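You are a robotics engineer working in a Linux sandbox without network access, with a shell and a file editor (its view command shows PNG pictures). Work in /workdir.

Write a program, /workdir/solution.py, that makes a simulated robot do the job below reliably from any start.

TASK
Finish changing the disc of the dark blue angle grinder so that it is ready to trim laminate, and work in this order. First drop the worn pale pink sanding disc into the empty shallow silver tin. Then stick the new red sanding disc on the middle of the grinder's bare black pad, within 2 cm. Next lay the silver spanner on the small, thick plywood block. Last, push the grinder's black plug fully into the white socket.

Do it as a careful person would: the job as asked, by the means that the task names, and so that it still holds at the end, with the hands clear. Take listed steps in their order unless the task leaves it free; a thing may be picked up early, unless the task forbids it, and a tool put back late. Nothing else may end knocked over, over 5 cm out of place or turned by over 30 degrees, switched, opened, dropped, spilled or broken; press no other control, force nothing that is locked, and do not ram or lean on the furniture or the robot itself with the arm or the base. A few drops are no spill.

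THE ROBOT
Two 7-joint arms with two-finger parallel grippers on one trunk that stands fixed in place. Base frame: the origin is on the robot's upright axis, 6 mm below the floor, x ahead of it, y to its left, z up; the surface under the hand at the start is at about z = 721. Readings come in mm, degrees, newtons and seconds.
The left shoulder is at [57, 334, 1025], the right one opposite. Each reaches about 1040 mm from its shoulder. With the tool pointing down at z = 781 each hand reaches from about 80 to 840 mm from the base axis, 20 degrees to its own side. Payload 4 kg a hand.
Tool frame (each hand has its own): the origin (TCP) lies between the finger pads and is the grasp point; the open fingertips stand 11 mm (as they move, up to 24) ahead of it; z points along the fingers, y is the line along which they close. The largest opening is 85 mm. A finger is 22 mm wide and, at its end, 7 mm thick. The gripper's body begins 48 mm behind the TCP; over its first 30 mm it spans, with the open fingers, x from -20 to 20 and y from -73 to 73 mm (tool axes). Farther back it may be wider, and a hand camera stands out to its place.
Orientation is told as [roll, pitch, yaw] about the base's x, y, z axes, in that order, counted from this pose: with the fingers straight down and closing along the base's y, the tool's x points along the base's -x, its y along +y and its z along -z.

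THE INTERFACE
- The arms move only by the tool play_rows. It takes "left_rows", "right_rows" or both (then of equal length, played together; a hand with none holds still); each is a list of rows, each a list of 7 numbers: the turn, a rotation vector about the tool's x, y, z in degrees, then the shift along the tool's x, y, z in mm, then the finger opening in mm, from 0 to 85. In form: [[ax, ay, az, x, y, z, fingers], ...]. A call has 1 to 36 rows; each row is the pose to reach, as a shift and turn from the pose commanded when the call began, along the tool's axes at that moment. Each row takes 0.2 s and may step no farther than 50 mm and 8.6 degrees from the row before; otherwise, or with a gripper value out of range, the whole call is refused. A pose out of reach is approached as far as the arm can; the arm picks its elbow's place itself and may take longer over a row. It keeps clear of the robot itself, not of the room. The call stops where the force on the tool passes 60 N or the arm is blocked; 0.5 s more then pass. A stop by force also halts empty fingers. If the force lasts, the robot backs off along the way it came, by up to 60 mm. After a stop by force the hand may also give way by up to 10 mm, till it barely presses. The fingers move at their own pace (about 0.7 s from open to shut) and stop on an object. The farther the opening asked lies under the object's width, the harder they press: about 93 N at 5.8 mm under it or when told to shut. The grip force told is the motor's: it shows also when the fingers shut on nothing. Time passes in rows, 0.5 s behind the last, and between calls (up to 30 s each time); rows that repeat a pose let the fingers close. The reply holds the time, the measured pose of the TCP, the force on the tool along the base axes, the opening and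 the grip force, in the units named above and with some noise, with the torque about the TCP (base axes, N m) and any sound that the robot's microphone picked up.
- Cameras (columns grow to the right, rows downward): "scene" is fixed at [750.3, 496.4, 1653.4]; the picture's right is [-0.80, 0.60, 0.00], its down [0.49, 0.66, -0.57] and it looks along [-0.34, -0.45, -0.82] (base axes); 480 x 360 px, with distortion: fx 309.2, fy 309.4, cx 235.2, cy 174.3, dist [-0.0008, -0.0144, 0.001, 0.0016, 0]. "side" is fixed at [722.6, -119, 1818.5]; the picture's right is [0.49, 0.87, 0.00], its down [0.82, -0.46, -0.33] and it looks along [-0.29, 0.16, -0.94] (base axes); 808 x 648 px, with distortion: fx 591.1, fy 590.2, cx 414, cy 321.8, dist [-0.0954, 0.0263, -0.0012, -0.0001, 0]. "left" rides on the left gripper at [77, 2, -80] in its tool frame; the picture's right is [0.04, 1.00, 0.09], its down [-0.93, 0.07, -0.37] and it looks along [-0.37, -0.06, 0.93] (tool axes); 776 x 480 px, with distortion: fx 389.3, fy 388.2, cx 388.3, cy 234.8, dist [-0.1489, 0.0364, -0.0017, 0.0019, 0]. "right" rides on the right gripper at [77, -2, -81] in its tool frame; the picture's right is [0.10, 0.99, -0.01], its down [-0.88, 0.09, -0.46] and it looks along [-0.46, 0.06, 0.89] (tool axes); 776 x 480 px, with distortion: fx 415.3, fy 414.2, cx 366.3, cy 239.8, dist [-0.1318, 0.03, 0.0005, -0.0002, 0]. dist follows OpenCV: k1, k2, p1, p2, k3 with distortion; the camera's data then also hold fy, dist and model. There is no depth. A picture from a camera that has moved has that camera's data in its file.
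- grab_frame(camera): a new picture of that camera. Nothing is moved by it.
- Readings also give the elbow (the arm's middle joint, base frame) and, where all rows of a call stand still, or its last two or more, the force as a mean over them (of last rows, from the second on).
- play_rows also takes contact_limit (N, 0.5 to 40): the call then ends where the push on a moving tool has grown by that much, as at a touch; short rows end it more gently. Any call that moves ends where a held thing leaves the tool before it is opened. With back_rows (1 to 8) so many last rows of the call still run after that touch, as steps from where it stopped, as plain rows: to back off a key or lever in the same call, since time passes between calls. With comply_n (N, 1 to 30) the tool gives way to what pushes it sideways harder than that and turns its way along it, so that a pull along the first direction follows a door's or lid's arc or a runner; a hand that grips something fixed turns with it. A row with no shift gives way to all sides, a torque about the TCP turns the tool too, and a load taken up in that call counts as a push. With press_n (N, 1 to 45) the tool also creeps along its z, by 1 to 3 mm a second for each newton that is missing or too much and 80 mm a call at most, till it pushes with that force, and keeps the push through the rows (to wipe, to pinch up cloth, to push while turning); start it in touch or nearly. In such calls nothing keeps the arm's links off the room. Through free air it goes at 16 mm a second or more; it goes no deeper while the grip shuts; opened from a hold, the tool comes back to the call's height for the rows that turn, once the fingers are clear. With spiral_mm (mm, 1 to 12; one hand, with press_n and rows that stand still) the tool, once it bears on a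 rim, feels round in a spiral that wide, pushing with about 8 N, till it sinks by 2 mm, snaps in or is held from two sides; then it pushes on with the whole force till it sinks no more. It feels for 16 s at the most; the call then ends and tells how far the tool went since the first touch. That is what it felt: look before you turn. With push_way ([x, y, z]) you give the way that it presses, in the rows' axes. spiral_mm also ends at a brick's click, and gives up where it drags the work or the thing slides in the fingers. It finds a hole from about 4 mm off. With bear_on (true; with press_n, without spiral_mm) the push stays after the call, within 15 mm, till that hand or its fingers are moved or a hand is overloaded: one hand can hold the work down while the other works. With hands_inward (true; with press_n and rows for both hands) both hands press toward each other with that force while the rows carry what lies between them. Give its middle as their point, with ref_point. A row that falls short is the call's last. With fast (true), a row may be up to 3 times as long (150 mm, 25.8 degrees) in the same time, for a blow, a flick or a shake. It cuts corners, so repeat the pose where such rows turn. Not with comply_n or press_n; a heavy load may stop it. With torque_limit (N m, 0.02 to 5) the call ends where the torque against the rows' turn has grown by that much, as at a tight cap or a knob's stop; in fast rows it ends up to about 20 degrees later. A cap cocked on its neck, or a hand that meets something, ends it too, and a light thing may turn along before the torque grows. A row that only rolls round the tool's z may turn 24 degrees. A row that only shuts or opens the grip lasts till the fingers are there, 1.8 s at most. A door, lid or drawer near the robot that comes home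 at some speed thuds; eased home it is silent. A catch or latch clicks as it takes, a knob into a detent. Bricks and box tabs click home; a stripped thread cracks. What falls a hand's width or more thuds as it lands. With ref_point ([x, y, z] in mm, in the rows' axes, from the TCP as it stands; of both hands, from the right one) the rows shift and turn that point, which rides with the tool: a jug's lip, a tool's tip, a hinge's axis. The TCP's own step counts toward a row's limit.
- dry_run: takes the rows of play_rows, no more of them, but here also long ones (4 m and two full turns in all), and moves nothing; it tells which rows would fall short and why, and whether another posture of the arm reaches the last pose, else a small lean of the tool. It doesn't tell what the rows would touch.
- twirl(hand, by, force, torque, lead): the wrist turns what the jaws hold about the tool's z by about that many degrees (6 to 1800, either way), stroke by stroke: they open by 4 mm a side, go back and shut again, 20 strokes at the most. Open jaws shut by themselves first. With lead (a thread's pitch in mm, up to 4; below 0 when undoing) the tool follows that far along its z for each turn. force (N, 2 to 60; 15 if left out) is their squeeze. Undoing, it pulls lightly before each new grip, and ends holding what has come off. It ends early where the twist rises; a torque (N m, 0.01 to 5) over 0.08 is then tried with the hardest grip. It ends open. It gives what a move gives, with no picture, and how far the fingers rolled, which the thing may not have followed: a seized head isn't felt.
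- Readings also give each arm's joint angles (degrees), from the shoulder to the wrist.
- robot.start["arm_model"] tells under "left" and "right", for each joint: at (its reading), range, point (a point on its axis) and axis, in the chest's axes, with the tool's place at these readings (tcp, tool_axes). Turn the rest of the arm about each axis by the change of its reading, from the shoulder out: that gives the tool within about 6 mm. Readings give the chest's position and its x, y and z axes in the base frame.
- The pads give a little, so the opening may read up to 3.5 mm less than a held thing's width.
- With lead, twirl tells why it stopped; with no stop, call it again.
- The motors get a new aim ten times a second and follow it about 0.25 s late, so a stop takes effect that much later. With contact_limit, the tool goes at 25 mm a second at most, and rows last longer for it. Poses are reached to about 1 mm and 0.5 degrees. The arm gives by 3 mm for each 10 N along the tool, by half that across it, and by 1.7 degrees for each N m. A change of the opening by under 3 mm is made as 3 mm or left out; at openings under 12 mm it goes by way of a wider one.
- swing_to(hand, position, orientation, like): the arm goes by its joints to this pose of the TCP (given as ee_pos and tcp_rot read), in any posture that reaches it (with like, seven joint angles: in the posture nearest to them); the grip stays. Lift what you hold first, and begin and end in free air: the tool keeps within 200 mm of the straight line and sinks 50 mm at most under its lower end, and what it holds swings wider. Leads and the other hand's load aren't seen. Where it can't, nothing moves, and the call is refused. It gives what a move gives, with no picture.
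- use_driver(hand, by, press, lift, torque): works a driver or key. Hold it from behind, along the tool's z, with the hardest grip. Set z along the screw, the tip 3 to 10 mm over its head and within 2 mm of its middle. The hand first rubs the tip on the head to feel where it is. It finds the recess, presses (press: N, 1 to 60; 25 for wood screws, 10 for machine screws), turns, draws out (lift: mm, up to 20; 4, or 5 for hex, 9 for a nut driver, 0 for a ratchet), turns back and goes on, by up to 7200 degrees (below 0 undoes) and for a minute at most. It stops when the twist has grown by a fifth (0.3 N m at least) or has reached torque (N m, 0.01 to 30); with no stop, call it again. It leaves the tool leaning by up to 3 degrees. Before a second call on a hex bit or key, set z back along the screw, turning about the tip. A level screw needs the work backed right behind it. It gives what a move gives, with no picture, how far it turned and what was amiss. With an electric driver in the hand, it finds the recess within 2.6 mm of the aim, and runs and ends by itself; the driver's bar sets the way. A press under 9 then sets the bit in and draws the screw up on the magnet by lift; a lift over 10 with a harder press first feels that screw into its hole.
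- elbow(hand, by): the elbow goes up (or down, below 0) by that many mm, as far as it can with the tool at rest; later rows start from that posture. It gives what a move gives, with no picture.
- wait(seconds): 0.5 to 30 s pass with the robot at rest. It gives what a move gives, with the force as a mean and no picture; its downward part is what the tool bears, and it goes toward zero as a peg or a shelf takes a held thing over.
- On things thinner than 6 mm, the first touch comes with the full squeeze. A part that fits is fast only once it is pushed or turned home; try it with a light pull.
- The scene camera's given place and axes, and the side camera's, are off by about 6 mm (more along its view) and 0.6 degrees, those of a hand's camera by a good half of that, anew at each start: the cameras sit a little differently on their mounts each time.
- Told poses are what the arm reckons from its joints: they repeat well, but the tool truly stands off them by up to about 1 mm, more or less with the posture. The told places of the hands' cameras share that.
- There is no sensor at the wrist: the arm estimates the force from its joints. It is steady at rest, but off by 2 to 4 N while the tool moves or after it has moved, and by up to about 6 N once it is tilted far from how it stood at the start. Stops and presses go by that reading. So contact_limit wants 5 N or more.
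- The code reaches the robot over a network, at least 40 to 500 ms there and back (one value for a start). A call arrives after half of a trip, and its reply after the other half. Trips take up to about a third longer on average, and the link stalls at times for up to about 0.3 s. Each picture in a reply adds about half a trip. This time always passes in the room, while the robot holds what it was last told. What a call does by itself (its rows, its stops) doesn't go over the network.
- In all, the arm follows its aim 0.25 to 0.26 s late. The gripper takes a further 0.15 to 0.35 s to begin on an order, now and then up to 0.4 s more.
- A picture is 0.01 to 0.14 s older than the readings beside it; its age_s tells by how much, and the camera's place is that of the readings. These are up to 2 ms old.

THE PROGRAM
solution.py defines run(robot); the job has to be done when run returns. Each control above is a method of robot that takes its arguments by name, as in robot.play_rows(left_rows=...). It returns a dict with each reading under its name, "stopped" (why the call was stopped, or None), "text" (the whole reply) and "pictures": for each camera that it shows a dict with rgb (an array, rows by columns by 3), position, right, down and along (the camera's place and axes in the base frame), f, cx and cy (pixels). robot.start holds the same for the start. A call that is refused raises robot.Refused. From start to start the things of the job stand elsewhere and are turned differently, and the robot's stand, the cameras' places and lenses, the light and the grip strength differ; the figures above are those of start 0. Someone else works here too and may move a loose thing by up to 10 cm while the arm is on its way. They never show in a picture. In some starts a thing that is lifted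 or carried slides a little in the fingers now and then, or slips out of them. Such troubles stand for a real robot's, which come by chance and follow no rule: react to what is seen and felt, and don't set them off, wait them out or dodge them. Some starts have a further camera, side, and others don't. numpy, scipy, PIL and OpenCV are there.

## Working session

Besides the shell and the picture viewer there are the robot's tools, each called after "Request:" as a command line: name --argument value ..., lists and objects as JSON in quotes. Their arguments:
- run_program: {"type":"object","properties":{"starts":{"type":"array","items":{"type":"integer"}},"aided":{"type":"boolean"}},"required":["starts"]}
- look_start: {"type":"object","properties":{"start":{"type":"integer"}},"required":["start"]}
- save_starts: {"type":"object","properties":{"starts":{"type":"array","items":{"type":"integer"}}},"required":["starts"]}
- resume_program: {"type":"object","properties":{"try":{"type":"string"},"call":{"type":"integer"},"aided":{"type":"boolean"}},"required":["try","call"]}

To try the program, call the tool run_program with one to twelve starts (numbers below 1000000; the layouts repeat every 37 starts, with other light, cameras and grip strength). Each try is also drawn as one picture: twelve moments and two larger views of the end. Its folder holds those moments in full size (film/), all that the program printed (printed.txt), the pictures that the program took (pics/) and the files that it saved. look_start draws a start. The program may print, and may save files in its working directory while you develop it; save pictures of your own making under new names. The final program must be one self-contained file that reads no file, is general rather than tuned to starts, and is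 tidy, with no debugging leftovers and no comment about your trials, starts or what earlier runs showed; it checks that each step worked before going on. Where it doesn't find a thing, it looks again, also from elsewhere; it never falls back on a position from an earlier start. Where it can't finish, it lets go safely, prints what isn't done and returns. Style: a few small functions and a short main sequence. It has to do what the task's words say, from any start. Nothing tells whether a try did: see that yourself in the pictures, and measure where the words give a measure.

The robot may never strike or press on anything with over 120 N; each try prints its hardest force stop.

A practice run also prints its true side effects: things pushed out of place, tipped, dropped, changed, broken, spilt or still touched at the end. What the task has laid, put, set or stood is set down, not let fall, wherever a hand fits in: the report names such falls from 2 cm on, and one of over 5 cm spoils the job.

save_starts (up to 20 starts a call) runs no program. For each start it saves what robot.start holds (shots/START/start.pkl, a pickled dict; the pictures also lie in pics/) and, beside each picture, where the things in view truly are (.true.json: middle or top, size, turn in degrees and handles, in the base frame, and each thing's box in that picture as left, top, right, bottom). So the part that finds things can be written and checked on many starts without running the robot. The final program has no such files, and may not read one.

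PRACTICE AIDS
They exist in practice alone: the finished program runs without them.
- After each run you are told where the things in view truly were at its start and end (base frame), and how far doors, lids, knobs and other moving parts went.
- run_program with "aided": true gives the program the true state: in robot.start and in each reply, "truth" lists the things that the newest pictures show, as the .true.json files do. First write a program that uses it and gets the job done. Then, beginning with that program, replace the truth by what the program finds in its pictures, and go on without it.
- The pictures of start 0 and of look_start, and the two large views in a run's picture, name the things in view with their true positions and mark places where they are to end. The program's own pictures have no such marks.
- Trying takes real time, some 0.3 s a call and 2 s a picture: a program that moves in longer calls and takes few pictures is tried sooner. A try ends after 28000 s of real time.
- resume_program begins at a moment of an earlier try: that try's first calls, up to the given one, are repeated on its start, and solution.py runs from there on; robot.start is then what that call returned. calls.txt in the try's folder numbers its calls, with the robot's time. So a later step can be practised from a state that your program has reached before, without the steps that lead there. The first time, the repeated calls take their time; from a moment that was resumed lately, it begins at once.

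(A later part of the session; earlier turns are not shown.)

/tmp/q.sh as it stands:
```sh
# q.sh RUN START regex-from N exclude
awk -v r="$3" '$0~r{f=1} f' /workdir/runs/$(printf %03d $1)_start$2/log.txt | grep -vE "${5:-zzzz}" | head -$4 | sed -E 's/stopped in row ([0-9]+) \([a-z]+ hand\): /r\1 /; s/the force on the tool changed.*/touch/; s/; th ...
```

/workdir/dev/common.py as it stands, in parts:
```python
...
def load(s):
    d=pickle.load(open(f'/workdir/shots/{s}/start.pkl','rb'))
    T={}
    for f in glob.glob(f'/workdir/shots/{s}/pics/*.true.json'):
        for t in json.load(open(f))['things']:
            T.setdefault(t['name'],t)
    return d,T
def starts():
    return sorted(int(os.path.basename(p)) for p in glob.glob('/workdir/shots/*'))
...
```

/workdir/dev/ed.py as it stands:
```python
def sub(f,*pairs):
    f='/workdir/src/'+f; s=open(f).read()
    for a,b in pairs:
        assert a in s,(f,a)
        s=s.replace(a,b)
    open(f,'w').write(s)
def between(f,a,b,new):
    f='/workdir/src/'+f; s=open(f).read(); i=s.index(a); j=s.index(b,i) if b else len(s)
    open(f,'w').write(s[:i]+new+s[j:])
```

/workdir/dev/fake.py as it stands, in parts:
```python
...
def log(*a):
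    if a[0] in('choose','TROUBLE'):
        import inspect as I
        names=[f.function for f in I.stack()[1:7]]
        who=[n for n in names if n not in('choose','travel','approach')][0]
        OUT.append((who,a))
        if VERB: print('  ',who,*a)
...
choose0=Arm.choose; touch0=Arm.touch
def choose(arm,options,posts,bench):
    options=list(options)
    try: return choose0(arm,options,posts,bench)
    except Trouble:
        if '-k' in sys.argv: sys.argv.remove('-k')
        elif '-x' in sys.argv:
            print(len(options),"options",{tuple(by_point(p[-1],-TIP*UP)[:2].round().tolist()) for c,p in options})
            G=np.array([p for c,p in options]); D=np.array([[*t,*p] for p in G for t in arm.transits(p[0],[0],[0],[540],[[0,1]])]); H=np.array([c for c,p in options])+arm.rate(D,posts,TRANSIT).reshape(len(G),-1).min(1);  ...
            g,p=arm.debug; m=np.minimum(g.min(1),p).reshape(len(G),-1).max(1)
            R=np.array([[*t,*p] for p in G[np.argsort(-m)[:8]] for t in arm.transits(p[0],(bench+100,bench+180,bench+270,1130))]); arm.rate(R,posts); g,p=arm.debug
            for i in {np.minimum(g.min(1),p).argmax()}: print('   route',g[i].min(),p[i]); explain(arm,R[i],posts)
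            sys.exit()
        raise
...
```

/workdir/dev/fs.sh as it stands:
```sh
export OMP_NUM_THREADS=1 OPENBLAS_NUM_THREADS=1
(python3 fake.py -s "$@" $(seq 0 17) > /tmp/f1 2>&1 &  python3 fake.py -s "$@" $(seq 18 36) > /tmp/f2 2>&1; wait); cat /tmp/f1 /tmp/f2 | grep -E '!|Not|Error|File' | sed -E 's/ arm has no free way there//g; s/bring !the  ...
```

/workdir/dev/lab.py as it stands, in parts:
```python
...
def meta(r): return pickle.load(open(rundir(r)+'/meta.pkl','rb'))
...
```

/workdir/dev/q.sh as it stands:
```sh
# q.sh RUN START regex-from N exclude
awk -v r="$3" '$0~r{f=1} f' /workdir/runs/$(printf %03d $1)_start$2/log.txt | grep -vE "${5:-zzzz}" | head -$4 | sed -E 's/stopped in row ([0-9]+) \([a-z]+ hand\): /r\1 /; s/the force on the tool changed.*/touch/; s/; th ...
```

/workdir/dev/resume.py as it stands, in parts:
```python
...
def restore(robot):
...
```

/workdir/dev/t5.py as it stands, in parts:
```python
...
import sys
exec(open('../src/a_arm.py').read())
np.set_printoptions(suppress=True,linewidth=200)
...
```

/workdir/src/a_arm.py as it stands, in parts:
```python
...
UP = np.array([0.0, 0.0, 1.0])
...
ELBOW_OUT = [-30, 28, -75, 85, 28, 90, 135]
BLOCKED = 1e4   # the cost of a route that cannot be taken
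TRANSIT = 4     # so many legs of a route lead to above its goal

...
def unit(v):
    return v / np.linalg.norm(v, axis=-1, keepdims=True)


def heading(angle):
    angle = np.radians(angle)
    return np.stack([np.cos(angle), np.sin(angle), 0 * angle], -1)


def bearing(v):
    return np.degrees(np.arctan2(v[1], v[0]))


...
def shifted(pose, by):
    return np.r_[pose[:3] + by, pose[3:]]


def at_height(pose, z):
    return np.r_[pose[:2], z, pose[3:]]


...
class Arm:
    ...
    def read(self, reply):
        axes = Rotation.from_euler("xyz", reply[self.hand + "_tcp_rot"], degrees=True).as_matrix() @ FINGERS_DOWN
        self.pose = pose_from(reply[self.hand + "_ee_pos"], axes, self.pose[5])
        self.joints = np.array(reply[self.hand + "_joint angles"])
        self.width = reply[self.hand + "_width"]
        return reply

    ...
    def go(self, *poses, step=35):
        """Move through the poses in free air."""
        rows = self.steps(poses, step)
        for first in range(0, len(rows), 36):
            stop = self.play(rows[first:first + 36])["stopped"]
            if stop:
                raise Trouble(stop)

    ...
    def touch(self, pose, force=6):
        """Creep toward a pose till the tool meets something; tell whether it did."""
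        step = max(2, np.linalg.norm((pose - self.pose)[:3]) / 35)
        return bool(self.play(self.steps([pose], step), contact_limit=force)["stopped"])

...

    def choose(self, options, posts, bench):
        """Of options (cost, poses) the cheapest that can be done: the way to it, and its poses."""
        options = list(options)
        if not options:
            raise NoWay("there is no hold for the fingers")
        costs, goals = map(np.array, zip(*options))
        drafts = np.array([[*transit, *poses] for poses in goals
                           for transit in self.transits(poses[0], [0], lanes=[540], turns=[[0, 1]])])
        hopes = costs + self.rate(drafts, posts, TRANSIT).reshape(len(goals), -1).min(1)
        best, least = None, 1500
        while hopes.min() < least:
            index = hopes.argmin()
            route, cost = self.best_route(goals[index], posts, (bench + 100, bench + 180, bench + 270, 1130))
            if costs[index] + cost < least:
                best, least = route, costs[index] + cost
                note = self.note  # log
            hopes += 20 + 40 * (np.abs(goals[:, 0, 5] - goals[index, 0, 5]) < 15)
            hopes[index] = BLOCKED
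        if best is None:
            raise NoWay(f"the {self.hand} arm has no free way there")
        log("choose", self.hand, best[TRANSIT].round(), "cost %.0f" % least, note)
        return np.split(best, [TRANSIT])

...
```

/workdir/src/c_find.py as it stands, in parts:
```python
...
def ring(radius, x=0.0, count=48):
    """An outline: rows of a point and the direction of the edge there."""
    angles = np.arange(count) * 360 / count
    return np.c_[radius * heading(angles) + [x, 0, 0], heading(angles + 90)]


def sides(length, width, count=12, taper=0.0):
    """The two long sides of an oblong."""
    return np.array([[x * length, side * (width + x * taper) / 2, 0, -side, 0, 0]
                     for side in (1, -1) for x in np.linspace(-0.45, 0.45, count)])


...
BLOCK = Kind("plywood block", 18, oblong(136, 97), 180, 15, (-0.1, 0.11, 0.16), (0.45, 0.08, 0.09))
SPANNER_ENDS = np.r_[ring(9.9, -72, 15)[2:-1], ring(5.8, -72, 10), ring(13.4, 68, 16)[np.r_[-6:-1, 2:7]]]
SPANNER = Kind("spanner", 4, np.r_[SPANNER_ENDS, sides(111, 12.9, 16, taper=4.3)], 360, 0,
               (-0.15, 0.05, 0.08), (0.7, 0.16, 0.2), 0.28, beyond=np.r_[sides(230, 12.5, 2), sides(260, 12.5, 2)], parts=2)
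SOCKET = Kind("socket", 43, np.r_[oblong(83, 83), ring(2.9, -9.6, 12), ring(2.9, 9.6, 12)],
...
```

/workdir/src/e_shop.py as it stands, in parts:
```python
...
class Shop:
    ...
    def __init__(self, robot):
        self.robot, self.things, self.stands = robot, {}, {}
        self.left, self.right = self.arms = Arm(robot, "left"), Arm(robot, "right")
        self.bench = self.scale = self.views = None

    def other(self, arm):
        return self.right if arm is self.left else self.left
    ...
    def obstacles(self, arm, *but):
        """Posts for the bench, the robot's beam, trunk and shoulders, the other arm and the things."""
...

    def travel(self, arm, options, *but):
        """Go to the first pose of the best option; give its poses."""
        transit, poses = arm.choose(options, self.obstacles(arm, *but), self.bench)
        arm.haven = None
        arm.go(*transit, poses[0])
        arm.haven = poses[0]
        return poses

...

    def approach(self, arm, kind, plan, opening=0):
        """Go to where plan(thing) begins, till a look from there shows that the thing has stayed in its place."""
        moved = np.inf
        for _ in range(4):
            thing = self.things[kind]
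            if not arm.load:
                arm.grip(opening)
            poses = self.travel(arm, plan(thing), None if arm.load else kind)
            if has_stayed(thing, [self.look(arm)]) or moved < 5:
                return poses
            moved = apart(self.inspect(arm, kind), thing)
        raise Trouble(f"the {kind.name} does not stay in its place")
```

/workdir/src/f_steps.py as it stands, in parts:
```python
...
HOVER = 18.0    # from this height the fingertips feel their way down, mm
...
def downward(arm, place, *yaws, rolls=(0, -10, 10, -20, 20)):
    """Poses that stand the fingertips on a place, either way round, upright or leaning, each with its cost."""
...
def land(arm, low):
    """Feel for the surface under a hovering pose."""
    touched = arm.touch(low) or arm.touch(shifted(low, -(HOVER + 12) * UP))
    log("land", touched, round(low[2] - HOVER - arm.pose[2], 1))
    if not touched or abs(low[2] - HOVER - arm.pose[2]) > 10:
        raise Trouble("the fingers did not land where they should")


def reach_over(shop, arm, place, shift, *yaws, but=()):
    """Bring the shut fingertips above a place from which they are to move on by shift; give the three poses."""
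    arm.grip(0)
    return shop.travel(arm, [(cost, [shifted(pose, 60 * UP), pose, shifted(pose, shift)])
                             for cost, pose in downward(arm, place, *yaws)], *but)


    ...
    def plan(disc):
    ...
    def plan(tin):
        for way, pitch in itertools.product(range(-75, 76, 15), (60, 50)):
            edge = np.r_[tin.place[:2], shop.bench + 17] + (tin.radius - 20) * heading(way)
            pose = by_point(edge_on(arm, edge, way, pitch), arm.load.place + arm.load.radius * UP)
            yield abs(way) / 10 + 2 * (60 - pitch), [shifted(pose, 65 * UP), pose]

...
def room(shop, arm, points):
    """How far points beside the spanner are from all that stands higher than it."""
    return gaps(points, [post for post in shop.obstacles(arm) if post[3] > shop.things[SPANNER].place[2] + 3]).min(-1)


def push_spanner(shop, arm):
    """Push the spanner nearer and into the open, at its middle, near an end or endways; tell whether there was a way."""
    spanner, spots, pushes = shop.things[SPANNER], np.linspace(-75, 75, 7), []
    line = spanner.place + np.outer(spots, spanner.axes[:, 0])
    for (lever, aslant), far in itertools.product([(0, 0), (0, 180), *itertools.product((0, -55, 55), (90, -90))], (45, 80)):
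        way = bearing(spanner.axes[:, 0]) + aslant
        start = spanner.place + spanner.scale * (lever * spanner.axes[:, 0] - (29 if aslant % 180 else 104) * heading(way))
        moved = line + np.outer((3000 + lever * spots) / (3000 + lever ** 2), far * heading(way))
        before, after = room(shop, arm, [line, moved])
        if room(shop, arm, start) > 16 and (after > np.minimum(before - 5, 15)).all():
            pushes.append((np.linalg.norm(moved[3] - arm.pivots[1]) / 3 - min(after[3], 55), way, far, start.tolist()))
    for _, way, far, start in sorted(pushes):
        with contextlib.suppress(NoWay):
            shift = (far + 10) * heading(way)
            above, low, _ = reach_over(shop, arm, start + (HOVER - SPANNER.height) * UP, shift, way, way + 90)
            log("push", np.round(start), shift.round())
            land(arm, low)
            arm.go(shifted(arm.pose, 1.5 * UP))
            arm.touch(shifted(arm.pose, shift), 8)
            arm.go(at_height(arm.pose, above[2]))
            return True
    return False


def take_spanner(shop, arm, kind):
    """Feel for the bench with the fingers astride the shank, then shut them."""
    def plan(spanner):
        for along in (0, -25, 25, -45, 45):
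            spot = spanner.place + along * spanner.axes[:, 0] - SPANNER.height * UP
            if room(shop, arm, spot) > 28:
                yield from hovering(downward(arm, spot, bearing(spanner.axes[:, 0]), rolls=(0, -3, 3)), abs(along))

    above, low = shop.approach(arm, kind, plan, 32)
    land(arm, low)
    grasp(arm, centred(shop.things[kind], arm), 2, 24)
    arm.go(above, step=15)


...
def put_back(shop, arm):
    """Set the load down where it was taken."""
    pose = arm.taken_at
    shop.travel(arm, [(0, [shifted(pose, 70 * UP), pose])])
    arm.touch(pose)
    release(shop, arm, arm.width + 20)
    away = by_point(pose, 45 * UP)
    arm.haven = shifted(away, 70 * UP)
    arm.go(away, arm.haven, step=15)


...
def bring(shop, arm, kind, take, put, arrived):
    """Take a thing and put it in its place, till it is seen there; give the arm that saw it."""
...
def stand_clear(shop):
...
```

```bash
cd /workdir/dev && python3 - <<'E'
from ed import *
sub('a_arm.py',('''    def choose(self, options, posts, bench):
        """Of options (cost, poses) the cheapest that can be done: the way to it, and its poses."""''','''    def choose(self, options, posts, bench, budget):
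        """Of options (cost, poses) the cheapest that can be done within the budget: the way to it, and its poses."""'''),
('best, least = None, 1500','best, least = None, budget'),
('''BLOCKED = 1e4   # the cost of a route that cannot be taken
''','''AMPLE = 1500    # a budget that allows for awkward routes
BLOCKED = 1e4   # the cost of a route that cannot be taken
'''))
sub('e_shop.py',('def travel(self, arm, options, *but):','def travel(self, arm, options, but=(), budget=AMPLE):'),
('self.obstacles(arm, *but), self.bench)','self.obstacles(arm, *but), self.bench, budget)'),
('plan, opening=0):','plan, opening=0, budget=AMPLE):'),
('plan(thing), None if arm.load else kind)','plan(thing), [] if arm.load else [kind], budget)'),
('''        self.bench = self.scale = self.views = None
''','''        self.bench = self.scale = self.views = None
        self.spanner_budget = 90    # small at first: a push is better than an awkward hold
'''))
sub('f_steps.py',('*yaws, but=()):','*yaws, **limits):'),('downward(arm, place, *yaws)], *but)','downward(arm, place, *yaws)], **limits)'),
('shift, way, way + 90)','shift, way, way + 90,\n                                       budget=shop.spanner_budget)'),
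('''    for _, way, far, start in sorted(pushes):''','''    shop.spanner_budget += 50
    for _, way, far, start in sorted(pushes):'''),
('plan, 32)','plan, 32, shop.spanner_budget)'),
('''    shop.travel(arm, [(0, [shifted(pose, 70 * UP), pose])])
    arm.touch(pose)''','''    if np.abs(at_height(arm.pose - pose, 0)).max() > 5:
        shop.travel(arm, [(0, [shifted(pose, 70 * UP)])])
    arm.touch(pose)'''))
s=open('fake.py').read().replace('posts,bench):','posts,bench,budget):').replace('posts,bench)\n','posts,bench,budget)\n'); open('fake.py','w').write(s)
E
sed -i 's/bring !the /bring !spanner/' fs.sh; sh fs.sh; echo; sh fs.sh -m30
```

```text
3 13s look max 196 | !|reach_o 135 g10 (5) p11|push ![-45 5] w-0|!|push ![-80 8] w-42|take_sp 121 g3 (6) p23|lay_spa 79 g3 (6) p22
24 7s look max 55 | !|push ![-69 -40] w-0
30 9s look max 162 | !|reach_o 69 g20 (0) p24|push ![-30 34] w-23|take_sp 98 g9 (6) p25
35 8s look max 48 | !|push ![-79 15] w-42|lay_spa 69 g2 (6) p23

spanner [746 107] Not done: spanner onto the block, s (the spanner did not get there)
3 49s look max 255 | !|!|reach_o 178 g-2 (6) p22|push ![44 10] w0|!|reach_o 153 g10 (12) p23|push ![-10 44] w23|!|reach_o 82 g11 (12) p27|push ![37 26] w-0|!|reach_o 261 g-3 (12) p31|push ![37 26] w-0|!|!|reach_o 163 g4 
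spanner [610 63] 6 8s look max 39 | !|push ![42 16] w-24|take_sp 139 g-1 (13) p19
spanner [675 105] 12 7s look max 51 | !|push ![-45 -3] w-0|take_sp 99 g8 (14) p54
spanner [726 170] 13 8s look max 81 | !|reach_o 104 g21 (0) p30|push ![-42 -17] w0|take_sp 129 g11 (13) p22
spanner [642 128] 15 9s look max 34 | !|push ![-39 22] w0|take_sp 123 g8 (12) p13|lay_spa 136 g5 (12) p5
spanner [690 56] 16 11s look max 43 | !|push ![33 31] w24|!|reach_o 153 g2 (13) p22|push ![-19 -41] w-24|take_sp 89 g3 (13) p15
spanner [601 197] 20 9s look max 49 | !|!|take_sp 128 g-2 (13) p29
spanner [586 115] 27 6s look max 37 | !|reach_o 89 g12 (6) p30|push ![ 36 -27] w24
spanner [ 727 -108] 30 14s look max 82 | !|reach_o 84 g16 (11) p15|push ![-55 58] w0|!|reach_o 71 g20 (0) p13|push ![-31 32] w0|!|reach_o 137 g7 (5) p13|push ![-32 -31] w-23|take_sp 87 g7 (6) p24
spanner [544 46] 35 7s look max 76 | !|reach_o 96 g2 (6) p28|push ![ 76 -25] w0|take_sp 111 g7 (13) p40
```

```bash
cd /workdir/dev && export OMP_NUM_THREADS=1 && python3 fake.py -s 3 -m30 -v -x 2>&1 | cut -c1-170 | tail -12; python3 -c "
from common import *
d,T=load(3)
for k,t in T.items(): print(k,t.get('centre') or t.get('top'),t.get('size'),t.get('yaw'))
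" | head -14
```

```text
spanner [746. 107.]    look_at choose left [660.  34. 951.  13. -15.  40.] cost 49 gap 26 (13) play 13
   look_at choose left [670.  20. 963.  -3.  -2. 120.] cost 77 gap 7 (13) play 21
   look_at choose left [604.  30. 936.  -7.  -8. -40.] cost 117 gap 24 (6) play 18
162 options {(770.0, 112.0), (746.0, 107.0), (790.0, 116.0)}
hopes [10693. 10774. 10777. 10797. 10800. 10805. 10817. 10828.]
   route -35.148773193359375 38.47679894517
      leg 0 [604.  30. 936.  -7.  -8. -40.] gap,ball,post (36, 0, 6) [570.  77. 798. 877.  41.] miss 0 [ -1.  60. -75.  69.  61.  78. 157.] minq2 60
      leg 1 [604.  30. 936.  -7.  -8. -40.] gap,ball,post (36, 0, 6) [570.  77. 798. 877.  41.] miss 0 [ -1.  60. -75.  69.  61.  78. 157.] minq2 60
      leg 2 [729. 102. 913.  13. -46. 191.] gap,ball,post (-25, 12, 12) [ 695.  175.  798. 1106.   51.] miss 0 [  23.   46.  -17.   86.   82.   45. -104.] minq2 45
      leg 3 [729. 102. 913.  13. -46. 191.] gap,ball,post (-25, 12, 12) [ 695.  175.  798. 1106.   51.] miss 0 [  23.   46.  -17.   86.   82.   45. -104.] minq2 46
      leg 4 [729. 102. 913.  13. -46. 191.] gap,ball,post (-25, 12, 12) [ 695.  175.  798. 1106.   51.] miss 0 [  23.   46.  -17.   86.   82.   45. -104.] minq2 46
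      leg 5 [729. 102. 841.  13. -46. 191.] gap,ball,post (-25, 12, 12) [ 695.  175.  798. 1106.   51.] miss 0 [  25.   52.  -13.   88.   91.   42. -116.] minq2 46
used sanding disc [591.0, -128.0, 923.0] [106.0, 106.0, 1.0] 93.0
shallow tin [796.0, -110.0, 825.0] [136.0, 133.0, 54.0] -94.0
new coarse disc [570.0, 77.0, 878.0] [106.0, 106.0, 1.0] 93.0
grinder pad face [748.0, 400.0, 904.0] [110.0, 110.0] 93.0
spanner [819.0, 71.0, 802.0] [180.0, 31.0, 9.0] -96.0
plywood block [508.0, 190.0, 807.0] [145.0, 104.0, 19.0] -176.0
grinder plug [521.0, -240.0, 821.0] [38.0, 42.0, 45.0] 37.0
socket [459.0, -459.0, 832.0] [84.0, 84.0, 22.0] 93.0
glue spreader [695.0, 175.0, 1098.0] [129.0, 49.0, 2.0] 164.0
grinder cord [455.0, 258.0, 806.0] None None
small wax polish tin [570.0, 77.0, 838.0] [82.0, 82.0, 79.0] 93.0
cut-off glue bottle [695.0, 175.0, 948.0] [89.0, 87.0, 300.0] 139.0
wood stain tin [614.0, -122.0, 860.0] [114.0, 114.0, 125.0] 93.0
grinder switch [646.0, 358.0, 830.0] None None
```

```bash
cd /workdir/dev && python3 - <<'E'
from ed import *
sub('f_steps.py',('''        before, after = room(shop, arm, [line, moved])
''','''        before, after, overhead = room(shop, arm, [line, moved, moved + 120 * UP])
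'''),('''            pushes.append((np.linalg.norm(moved[3] - arm.pivots[1]) / 3 - min(after[3], 55), way, far, start.tolist()))
''','''            cost = np.linalg.norm(moved[3] - arm.pivots[1]) / 3 - min(after[3], 55) - min(overhead[3], 100) / 2
            pushes.append((cost, way, far, start.tolist()))
'''))
E
cat > /tmp/body.txt <<'E'
def run(robot):
    shop=restore(robot); arm=shop.left
    arm.load=None; arm.go(shifted(arm.pose,70*UP))
    try: bring(shop, shop.left, SPANNER, take_spanner, lay_spanner, on_block); print('done')
    except Trouble as t: print('FAILED',t)
    stand_clear(shop)
E
python3 resume.py 34_77 35 /tmp/body.txt
```

```text
1286 lines
```

Request:
resume_program --try "034_start77" --call 111 --aided true

```text
start 77: the program ran to its end; ended at 536 s after 110 calls; force stops 0; side effects: none; picture: runs/036_start77/film.png
truly, at the start (base frame, mm): used sanding disc middle [591.0, -128.0, 923.0], turned 93.0 degrees; shallow tin middle [796.0, -109.0, 825.0], turned -94.0 degrees; new coarse disc middle [570.0, 77.0, 878.0], turned 93.0 degrees; grinder pad face top [747.0, 400.0, 904.0], turned 93.0 degrees; spanner middle [819.0, 72.0, 802.0], turned -96.0 degrees; plywood block middle [508.0, 190.0, 807.0], turned -176.0 degrees; grinder plug middle [521.0, -240.0, 821.0], turned 38.0 degrees; socket middle [459.0, -459.0, 832.0], turned 93.0 degrees; glue spreader middle [695.0, 175.0, 1098.0], turned 164.0 degrees; wood stain tin middle [614.0, -121.0, 860.0], turned 93.0 degrees; claw hammer middle [643.0, -449.0, 814.0], turned 100.0 degrees; grinder cord middle [455.0, 258.0, 806.0]; cut-off glue bottle middle [695.0, 175.0, 948.0], turned 139.0 degrees; small wax polish tin middle [570.0, 77.0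, 838.0], turned 93.0 degrees; laminate chip middle [727.0, -342.0, 798.0], turned -150.0 degrees; grinder switch middle [646.0, 358.0, 830.0], slid to 0.0 (shut 0.0, open 12.0)
truly, at the end (base frame, mm): used sanding disc middle [799.0, -110.0, 803.0], turned 103.0 degrees; shallow tin middle [796.0, -109.0, 825.0], turned -94.0 degrees; new coarse disc middle [742.0, 401.0, 905.0], turned 92.0 degrees; grinder pad face top [747.0, 400.0, 904.0], turned 92.0 degrees; spanner middle [505.0, 187.0, 820.0], turned -176.0 degrees; plywood block middle [508.0, 190.0, 807.0], turned -176.0 degrees; grinder plug middle [521.0, -240.0, 821.0], turned 38.0 degrees; socket middle [459.0, -459.0, 832.0], turned 93.0 degrees; angle grinder middle [620.0, 393.0, 836.0], turned 3.0 degrees; grinder cord middle [455.0, 258.0, 806.0]; grinder switch middle [646.0, 358.0, 830.0], slid to 0.0 (shut 0.0, open 12.0); glue spreader middle [695.0, 175.0, 1098.0], turned 164.0 degrees; claw hammer middle [643.0, -449.0, 814.0], turned 100.0 degrees; grinder pad middle [747.0, 400.0, 898.0], turned to -1.2 degrees (shut 0.0, open 360.0); flat file middle [683.0, 519.0, 800.0], turned -174.0 degrees
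truly, parts that move: grinder switch slides from 0 (shut) to 12 (open) mm: 0 at the start, 0 to 0 on the way, 0 at the end; grinder pad turns from 0 (shut) to 360 (open) degrees: 0 at the start, -1.2 to 0 on the way, -1.2 at the end
spanner the left arm has no free way there
spanner the left arm has no free way there
spanner the left arm has no free way there
spanner the left arm has no free way there
done
```

```bash
cd /workdir && sh dev/q.sh 36 77 "." 70 "  load|choose left \[ 420|  \. " | cut -c1-110
```

```text
 246 c2 p0 choose left [713 31 950 7 -19 20] cost 80 gap 16 (17) play 13
 253 c4 p1 choose left [661 37 935 11 -2 80] cost 128 gap 15 (18) play 16
 258 c6 p2 choose left [ 560 69 1087 0 -20 0] cost 142 gap 22 (6) play 33
 263 c8 p3 find spanner 3 [818.5 72 801.5] 0.35 0.53 scale 1.15
 265 c9 p3 TROUBLE spanner the left arm has no free way there
 270 c12 p3 choose left [828 6 901 -6 -36 -9] cost 67 gap 13 (18) play 15
 275 c13 p3 push [841 4 802] [-54 9 -0]
 285 c15 p3 land True -0.4
 295 c19 p3 choose left [713 34 950 7 -19 20] cost 44 gap 14 (17) play 36
 299 c21 p4 choose left [660 40 935 11 -2 80] cost 133 gap 13 (18) play 17
 303 c23 p4 truth spanner [819.0, 72.0, 802.0] -> [793.0, 70.0, 802.0] yaw -115.0 tilt 1
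 303 c23 p5 choose left [ 560 72 1087 0 -20 0] cost 192 gap 22 (6) play 32
 308 c25 p6 find spanner 3 [797.4 80.6 801.3] 0.37 0.47 scale 1.02
 311 c26 p6 TROUBLE spanner the left arm has no free way there
 319 c31 p6 choose left [736 44 902 2 -23 64] cost 133 gap 4 (18) play 25
 326 c32 p6 push [745 45 801] [ 49 -26 -0]
 336 c34 p6 land True 0.3
 346 c38 p6 choose left [711 8 950 13 -15 40] cost 56 gap 42 (5) play 12
 349 c40 p7 choose left [ 539 81 1087 0 -20 0] cost 81 gap 26 (18) play 33
 353 c42 p7 truth spanner [793.0, 70.0, 802.0] -> [816.0, 59.0, 802.0] yaw -104.0 tilt 1
 353 c42 p8 choose left [ 621 81 1144 0 -5 0] cost 193 gap 1 (18) play 4
 356 c44 p9 find spanner 3 [816.4 59 801.4] 0.38 0.61 scale 1.14
 359 c45 p9 TROUBLE spanner the left arm has no free way there
 364 c48 p9 choose left [822 -8 902 -6 -23 165] cost 79 gap 9 (18) play 10
 373 c50 p9 push [832 -10 801] [-53 15 -0]
 384 c52 p9 land True -0.4
 394 c56 p9 choose left [711 21 950 7 -19 20] cost 69 gap 21 (18) play 35
 400 c58 p10 choose left [658 27 935 11 -2 80] cost 122 gap 24 (18) play 13
 405 c60 p10 truth spanner [816.0, 59.0, 802.0] -> [791.0, 62.0, 802.0] yaw -123.0 tilt 1
 405 c60 p11 choose left [ 558 59 1087 0 -20 0] cost 141 gap 24 (18) play 32
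 410 c62 p12 find spanner 3 [795.3 68.1 801.8] 0.38 0.53 scale 1.04
 412 c63 p12 TROUBLE spanner the left arm has no free way there
 423 c68 p12 choose left [778 4 902 -1 -23 57] cost 73 gap 20 (18) play 18
 427 c69 p12 push [787 4 802] [-45 32 -0]
 437 c71 p12 land True 0.7
 448 c75 p12 choose left [690 30 951 7 -19 20] cost 66 gap 24 (18) play 43
 451 c77 p12 truth spanner [791.0, 62.0, 802.0] -> [723.0, 43.0, 802.0] yaw -121.0 tilt 1
 451 c77 p13 choose left [709 -4 951 13 -15 40] cost 96 gap 43 (18) play 7
 454 c79 p14 choose left [767 14 978 -12 -15 140] cost 164 gap 0 (18) play 14
 460 c81 p15 find spanner 3 [725.9 51.4 801.3] 0.29 0.55 scale 1.04
 460 c81 p15 choose left [718 -9 978 -6 -18 160] cost 39 gap 19 (18) play 35
 463 c83 p16 choose left [640 -21 950 13 -15 40] cost 22 gap 28 (5) play 30
 469 c85 p17 choose left [614 51 950 0 -20 0] cost 28 gap 28 (18) play 47
 473 c87 p18 find spanner 3 [724.4 45.5 801.2] 0.36 0.61 scale 1.14
 476 c88 p18 choose left [721 42 914 9 -9 59] cost 45 gap 11 (6) play 11
 480 c90 p19 stayed spanner [-2.3 0.9] 0.45
 491 c92 p19 land True 0.1
 493 c93 p19 grasp [720.5 41.8 824.5 8.4 -8.5 58.5] w 14.0
 495 c94 p19 choose left [503 190 932 -2 -12 4] cost 80 gap 4 (5) play 32
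 501 c96 p19 truth spanner [723.0, 43.0, 802.0] -> [504.0, 189.0, 909.0] yaw -175.0 tilt 3
 501 c96 p20 stayed plywood block [-0.4 0.6] 0.4
 513 c98 p20 land True -2.0
 518 c102 p20 choose left [438 189 996 0 -5 0] cost 9 gap 67 (6) play 29
 521 c104 p20 truth spanner [504.0, 189.0, 909.0] -> [505.0, 187.0, 820.0] yaw -176.0 tilt 1
 521 c104 p21 choose left [473 128 996 4 -2 60] cost 6 gap 86 (18) play 46
 525 c106 p22 choose left [ 519 169 1008 -9 -5 120] cost 21 gap 30 (18) play 54
 529 c108 p23 find spanner 3 [504.8 188.2 820.2] 0.21 0.59 scale 1.12
 529 c108 p23 find spanner 3 [526.8 131.6 801.1] 0.18 0.24 scale 1.04
 529 c108 p23 find spanner 3 [604.3 221 820.1] 0.16 0.16 scale 1.15
 529 c108 p23 stayed plywood block [0.1 0.7] 0.85
 529 c108 p23 on block [-3.2 -0.9 5.2]
```

```bash
cd /workdir/dev && python3 - <<'E'
from lab import *
R=[]
for run in sorted(glob.glob('/workdir/runs/034_*')+glob.glob('/workdir/runs/029_*')):
    M=pickle.load(open(run+'/meta.pkl','rb'))[20]; t=M['truth']['spanner']; R.append((t['size'][0]/158.5,M['things']['grinder pad'][2],M['things']['spanner'][2],M['things']['spanner'][3]))
R=np.array(R); R=R[np.argsort(R[:,0]/R[:,1])]; print((R[:,0]/R[:,1])); print(R.T)
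L=[]
for s in range(40):
    try: d,T=load(s); L.append((T['spanner']['size'][0]/158.5,T['grinder pad face']['size'][0]/100))
    except Exception as e: pass
L=np.array(L); print(np.sort(L[:,0])); print(np.sort(L[:,0]/L[:,1]))
E
```

```text
[0.98 0.99 0.99 0.99 0.99 0.99 0.99 0.99 1.   1.   1.   1.   1.   1.01 1.02 1.02 1.03 1.03 1.04 1.05 1.06 1.07 1.11 1.11]
[[0.94 0.98 1.1  0.96 0.96 0.96 1.1  1.06 0.97 1.07 1.06 0.99 1.1  0.97 0.99 1.02 1.02 1.14 1.14 1.01 1.07 1.07 1.08 1.08]
 [0.96 0.99 1.12 0.97 0.97 0.97 1.11 1.07 0.97 1.07 1.06 0.99 1.09 0.96 0.97 0.99 0.99 1.1  1.09 0.96 1.01 0.99 0.98 0.97]
 [0.91 0.94 1.11 0.95 0.95 0.95 1.1  1.01 0.95 1.06 1.04 0.98 1.04 0.96 0.96 0.99 0.98 1.14 1.03 1.01 1.04 1.03 1.02 1.03]
 [0.78 0.68 0.58 0.67 0.77 0.77 0.73 0.77 0.71 0.69 0.77 0.68 0.65 0.77 0.78 0.72 0.74 0.55 0.56 0.82 0.79 0.74 0.7  0.68]]
[0.94 0.96 0.96 0.97 0.97 0.97 0.97 0.98 0.98 0.99 0.99 0.99 1.01 1.02 1.02 1.03 1.04 1.05 1.06 1.06 1.06 1.06 1.07 1.07 1.07 1.07 1.07 1.08 1.08 1.1  1.1  1.1  1.1  1.1  1.12 1.13 1.14 1.18]
[0.98 0.98 0.98 0.98 0.98 0.99 0.99 0.99 0.99 0.99 0.99 0.99 1.   1.   1.   1.   1.   1.   1.   1.02 1.02 1.02 1.02 1.02 1.03 1.03 1.04 1.05 1.05 1.06 1.06 1.07 1.08 1.08 1.09 1.09 1.1  1.1 ]
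```

```bash
cd /workdir/dev && python3 - <<'E'
from ed import *
sub('c_find.py',('ring(9.9, -72, 15)[2:-1], ring(5.8, -72, 10), ring(13.4, 68, 16)','ring(10.3, -75, 15)[2:-1], ring(6, -75, 10), ring(14, 70.5, 16)'),
('sides(111, 12.9, 16, taper=4.3)','sides(115, 13.4, 16, taper=4.5)'),('sides(230, 12.5, 2), sides(260, 12.5, 2)','sides(240, 13, 2), sides(270, 13, 2)'))
between('f_steps.py','def push_spanner','def take_spanner','''def spanner_pushes(shop, arm):
    """Pushes at the spanner's middle, near an end or endways: how much nearer and more in the open
    each would leave it, its bearing, its length and where it starts."""
    def merit(middle):
        beside, overhead = room(shop, arm, [middle, middle + 120 * UP])
        return 3 * min(beside, 55) + 1.5 * min(overhead, 100) - np.linalg.norm(middle - arm.pivots[1])

    spanner, spots = shop.things[SPANNER], np.linspace(-75, 75, 7)
    line = spanner.place + np.outer(spots, spanner.axes[:, 0])
    for (lever, aslant), far in itertools.product([(0, 0), (0, 180), *itertools.product((0, -55, 55), (90, -90))], (45, 80)):
        way = bearing(spanner.axes[:, 0]) + aslant
        start = spanner.place + spanner.scale * (lever * spanner.axes[:, 0] - (30 if aslant % 180 else 106) * heading(way))
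        moved = line + np.outer((3000 + lever * spots) / (3000 + lever ** 2), far * heading(way))
        before, after = room(shop, arm, [line, moved])
        if room(shop, arm, start) > 16 and (after > np.minimum(before - 5, 15)).all():
            yield merit(moved[3]) - merit(line[3]), way, far + 10, start


def push_spanner(shop, arm):
    """Push the spanner to a better place with the shut fingertips; tell whether there was a way."""
    shop.spanner_budget += 50
    for gain, way, far, start in sorted(spanner_pushes(shop, arm), key=lambda push: -push[0]):
        with contextlib.suppress(NoWay):
            above, low, _ = reach_over(shop, arm, start + (HOVER - SPANNER.height) * UP, far * heading(way), way, way + 90,
                                       budget=shop.spanner_budget + gain - 30)
            log("push", np.round(start), (far * heading(way)).round(), "gain", round(gain))
            land(arm, low)
            arm.go(shifted(arm.pose, 1.5 * UP))
            arm.touch(shifted(arm.pose, far * heading(way)), 8)
            arm.go(at_height(arm.pose, above[2]))
            return True
    return False


''')
E
sh fs.sh; echo; sh fs.sh -m3;  python3 resume.py 34_75 39 /tmp/body.txt
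```

```text
3 16s look max 196 | !|reach_o 68 g15 (13) p17|push ![-45 5] w-23|!|reach_o 70 g18 (13) p23|push ![-40 21] w-23|take_sp 135 g3 (6) p21|lay_spa 70 g4 (13) p13
24 8s look max 55 | !|push ![-69 -40] w-0
30 17s look max 162 | !|reach_o 94 g12 (6) p22|push ![ 30 -34] w23|!|reach_o 107 g20 (13) p26|push ![-40 20] w0|!|push ![-71 36] w-42|take_sp 69 g9 (6) p30|lay_spa 119 g2 (6) p32
35 9s look max 48 | !|push ![-79 15] w-42|lay_spa 70 g2 (6) p23

spanner [792 129] Not done: spanner onto the block, s (the spanner did not get there)
3 56s look max 273 | !|reach_o 83 g14 (13) p16|push ![ 5 45] w-0|!|reach_o 193 g3 (13) p18|push ![ 5 45] w-0|!|!|reach_o 125 g8 (12) p18|push ![ 5 45] w-0|!|!|reach_o 301 g-3 (7) p18|push ![45 -5] w-0|!|reach_o 68 g16 (7
spanner [875 187] 5 21s look max 257 | !|reach_o 93 g14 (11) p26|push ![ 7 44] w-24|!|reach_o 131 g9 (13) p31|push ![-23 -38] w-0|!|push ![-23 -38] w24|take_sp 83 g7 (13) p23|lay_spa 84 g-1 (13) p17
spanner [751 172] 12 122s look max 239 | !|reach_o 77 g11 (13) p12|push ![-25 -76] w0|!|reach_o 107 g4 (14) p12|push ![14 43] w0|!|reach_o 78 g11 (13) p14|push ![-14 -43] w0|!
spanner [754 216] 13 24s look max 149 | !|reach_o 134 g4 (12) p16|push ![ 79 -15] w42|!|reach_o 81 g13 (13) p21|push ![41 19] w23|!|reach_o 185 g-2 (13) p3|push ![-30 -33] w0|!|reach_o 179 g-1 (6) p14|push ![-54 -59] w0|
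spanner [655 -29] 22 8s look max 48 | !|reach_o 162 g-2 (5) p10|push ![-41 69] w0
spanner [814 77] Not done: spanner onto the block, s (the spanner did not get there)
24 60s look max 237 | !|reach_o 123 g12 (14) p24|push ![-40 69] w0|!|reach_o 91 g14 (14) p13|push ![-39 -22] w-24|!|reach_o 67 g14 (14) p22|push ![-11 79] w-0|!|reach_o 144 g2 (10) p14|push ![-45 -6] w24|!|reach_o 109 g1
spanner [ 810 -109] 30 9s look max 273 | !|reach_o 107 g8 (14) p26|push ![-52 60] w-42
spanner [732 19] 31 8s look max 47 | !|reach_o 80 g19 (13) p23|push ![-77 -23] w-0
spanner [663 197] 32 19s look max 52 | !|reach_o 166 g-1 (14) p37|push ![ 58 -56] w42
spanner [726 -52] 35 8s look max 48 | !|push ![-79 15] w0|lay_spa 70 g2 (6) p29
1293 lines
```

Request:
resume_program --try "034_start75" --call 136 --aided true

```text
start 75: the program ran to its end; ended at 528 s after 53 calls; force stops 0; side effects: none; picture: runs/037_start75/film.png
truly, at the start (base frame, mm): used sanding disc middle [540.0, -113.0, 821.0], turned 89.0 degrees; shallow tin middle [757.0, -128.0, 734.0], turned 75.0 degrees; new coarse disc middle [536.0, 71.0, 777.0], turned 89.0 degrees; grinder pad face top [716.0, 343.0, 804.0], turned 89.0 degrees; spanner middle [680.0, 30.0, 714.0], turned 13.0 degrees; plywood block middle [442.0, 202.0, 719.0], turned 84.0 degrees; grinder plug middle [438.0, -158.0, 730.0], turned 142.0 degrees; socket middle [399.0, -395.0, 739.0], turned 89.0 degrees; wood stain tin middle [560.0, -108.0, 765.0], turned 89.0 degrees; claw hammer middle [562.0, -400.0, 725.0], turned 96.0 degrees; glue spreader middle [706.0, 200.0, 977.0], turned 149.0 degrees; laminate chip middle [651.0, -297.0, 711.0], turned 141.0 degrees; small wax polish tin middle [536.0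, 71.0, 743.0], turned 89.0 degrees; cut-off glue bottle middle [706.0, 200.0, 843.0], turned 124.0 degrees; amber screw tub middle [769.0, -270.0, 747.0], turned 76.0 degrees; grinder cord middle [418.0, 286.0, 712.0]
truly, at the end (base frame, mm): used sanding disc middle [759.0, -130.0, 714.0], turned 102.0 degrees; shallow tin middle [757.0, -128.0, 734.0], turned 75.0 degrees; new coarse disc middle [712.0, 346.0, 805.0], turned 36.0 degrees; grinder pad face top [716.0, 343.0, 804.0], turned 87.0 degrees; spanner middle [444.0, 204.0, 731.0], turned 83.0 degrees; plywood block middle [442.0, 202.0, 719.0], turned 84.0 degrees; grinder plug middle [438.0, -158.0, 730.0], turned 142.0 degrees; socket middle [399.0, -395.0, 739.0], turned 89.0 degrees; glue spreader middle [706.0, 200.0, 977.0], turned 149.0 degrees
truly, parts that move: grinder pad turns from 0 (shut) to 360 (open) degrees: 0 at the start, -2 to 0.5 on the way, -2 at the end; grinder switch slides from 0 (shut) to 10 (open) mm: 0 at the start, 0 to 0 on the way, 0 at the end
spanner the left arm has no free way there
done
```

```bash
cd /workdir && sh dev/q.sh 37 75 "." 70 "  load|choose|  \. " | cut -c1-110; cd dev; export OMP_NUM_THREADS=1; python3 fake.py -s 24 -m3 -v 2>&1 | grep -v look_at | cut -c1-400 | head -20
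```

```text
 394 c8 p3 find spanner 3 [609.3 135.8 711.5] 0.23 0.42 scale 0.93
 394 c8 p3 find spanner 3 [626.3 83.3 711.4] 0.14 0.26 scale 0.97
 394 c8 p3 find spanner 3 [493.5 151.5 727.7] 0.14 0.23 scale 0.92
 409 c14 p6 find spanner 3 [606.7 133.4 711.4] 0.21 0.29 scale 0.93
 409 c14 p6 find spanner 3 [597.4 187 711.4] 0.17 0.23 scale 1.02
 409 c14 p6 find spanner 3 [636.2 78.9 711.4] 0.16 0.19 scale 0.96
 413 c15 p6 TROUBLE spanner the left arm has no free way there
 424 c19 p6 push [663 53 711] [-52 73 0] gain 91
 434 c21 p6 land True -4.0
 451 c27 p6 truth spanner [602.0, 124.0, 722.0] -> [588.0, 120.0, 714.0] yaw 119.0 tilt 179
 462 c31 p9 find spanner 3 [588 120.7 712 ] 0.28 0.47 scale 1.02
 462 c31 p9 find spanner 3 [581 186.1 711.4] 0.15 0.19 scale 0.93
 462 c31 p9 find spanner 3 [487.8 191.7 711.5] 0.15 0.24 scale 0.92
 470 c34 p10 stayed spanner [-0.4 -1.8] 0.55
 482 c36 p10 land True -2.7
 484 c37 p10 grasp [573.9 146.5 737.2 -10.4 -6.1 119.8] w 14.7
 490 c40 p10 truth spanner [588.0, 120.0, 714.0] -> [444.0, 204.0, 818.0] yaw 83.0 tilt 179
 490 c40 p11 stayed plywood block [-0.7 -0.3] 0.53
 502 c42 p11 land True -1.5
 512 c48 p11 truth spanner [444.0, 204.0, 818.0] -> [444.0, 204.0, 731.0] yaw 83.0 tilt 179
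 522 c52 p14 find spanner 3 [445.1 205.9 728.9] 0.26 0.54 scale 1.02
 522 c52 p14 find spanner 3 [494.3 201.1 727.8] 0.18 0.20 scale 0.93
 522 c52 p14 find spanner 3 [439.2 152.9 728.8] 0.15 0.34 scale 1.03
 522 c52 p14 stayed plywood block [0.7 0.1] 0.65
 522 c52 p14 on block [ 3.6 -1.2 3.9]
   bring TROUBLE spanner the left arm has no free way there
   reach_over choose left [854. -21. 904.   3. -40. 217.] cost 123 gap 12 (14) play 24
   bring TROUBLE spanner the left arm has no free way there
   reach_over choose left [815. 103. 899.  24. -42.  30.] cost 91 gap 14 (14) play 13
   bring TROUBLE spanner the left arm has no free way there
   reach_over choose left [761.  20. 903.  13. -23. 186.] cost 67 gap 14 (14) play 22
   bring TROUBLE spanner the left arm has no free way there
   reach_over choose left [768. 281. 901. -12.  -2.  98.] cost 144 gap 2 (10) play 14
   bring TROUBLE spanner the left arm has no free way there
   reach_over choose left [778. 131. 904. -40.  -3. 127.] cost 109 gap 16 (14) play 17
   bring TROUBLE spanner the left arm has no free way there
   park choose left [ 420.  480. 1140.    0.   -0.   70.] cost 0 gap 46 (14) play 25
   bring TROUBLE spanner the right arm has no free way there
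   park choose right [ 420. -480. 1140.    0.   -0.  -70.] cost 0 gap 85 (14) play 25
   bring TROUBLE spanner the left arm has no free way there
   park choose left [ 420.  480. 1140.    0.   -0.   70.] cost 0 gap 42 (14) play 22
Not done: spanner onto the block, s (the spanner did not get there).
   park choose right [ 420. -480. 1140.    0.   -0.  -70.] cost 0 gap 82 (14) play 23
24 rows 1558 calls 126 62s look max 237 | bring !spanner|reach_o 123 g12 (14) p24|push ![-40.  69.] w0|bring !spanner|reach_o 91 g14 (14) p13|push ![-39. -22.] w-24|bring !spanner|reach_o 67 g14 (14) p22|push ![-11.  79.] w-0|bring !spanner|reach_o 144 g2 (10) p14|push ![-45.  -6.] w24|bring !spanner|reach_o 109 g16 (14) p17|push ![-22.  39.] w0|bring !spanner|bring !spanner|bring !spanner
```

```bash
cd /workdir/dev && python3 - <<'E'
from ed import *
sub('f_steps.py',('''        beside, overhead = room(shop, arm, [middle, middle + 120 * UP])
        return 3 * min(beside, 55) + 1.5 * min(overhead, 100) - np.linalg.norm(middle - arm.pivots[1])
''','''        beside, *overhead = room(shop, arm, middle + np.outer([0, 120, 200, 280], UP + 0.5 * unit(arm.pivots[1] - middle)))
        return 3 * min(beside, 50) + 1.5 * min(*overhead, 90) - np.linalg.norm(middle[:2])
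'''))
E
cat > fs2.sh <<'E'
for m in "$@"; do sh fs.sh $m >/dev/null; echo "$m:" $(cat /tmp/f1 /tmp/f2 | tr -d '\n' | sed -E 's/(spanner \[)/\n\1/g' | python3 -c "
import sys,re
for l in open('/tmp/f1').read().replace('.\n',' ').splitlines()+open('/tmp/f2').read().replace('.\n',' ').splitlines():
    n=l.count('bring !')
    if n or 'Error' in l: print(re.findall(r'(\d+) rows',l)[0]+':'+str(n)+('FAIL' if 'Not done' in l else ''),re.findall(r'spanner (\[.*?\])',l)[:1] if n>4 else '')
"); done
E
sh fs2.sh -q -m3 -m0
```

```text
-q: 3:2 24:1 30:2 35:1
-m3: 3:8FAIL ['[792. 129.]'] 5:1 12:4 13:8FAIL ['[754. 216.]'] 22:1 24:2 30:1 31:1 32:1 35:1
-m0: 3:8FAIL ['[824. 134.]'] 5:1 10:1 12:1 13:2 29:1 30:1 35:2
```

```bash
cd /workdir/dev && export OMP_NUM_THREADS=1; (python3 fake.py -s 3 -m0 & python3 fake.py -s 13 -m3; wait) 2>&1 | sed -E 's/bring !spanner/!/g; s/ +/ /g; s/\.//g' | cut -c1-500
```

```text
spanner [754 216] Not done: spanner onto the block, s (the spanner did not get there)
13 rows 1171 calls 133 42s look max 432 | !|reach_o 92 g7 (13) p21|push ![15 79] w-0|!|!|reach_o 95 g15 (12) p6|push ![ 9 44] w0|!|!|!|!|!
spanner [824 134] Not done: spanner onto the block, s (the spanner did not get there)
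3 rows 1659 calls 177 50s look max 293 | !|!|reach_o 117 g17 (12) p14|push ![-80 8] w-42|!|push ![30 33] w-0|!|reach_o 157 g7 (13) p22|push ![30 33] w-0|!|reach_o 193 g-1 (12) p33|push ![30 33] w0|!|reach_o 212 g-1 (12) p6|push ![30 33] w0|!|!|reach_o 267 g-2 (13) p11|push ![-33 30] w-0
```

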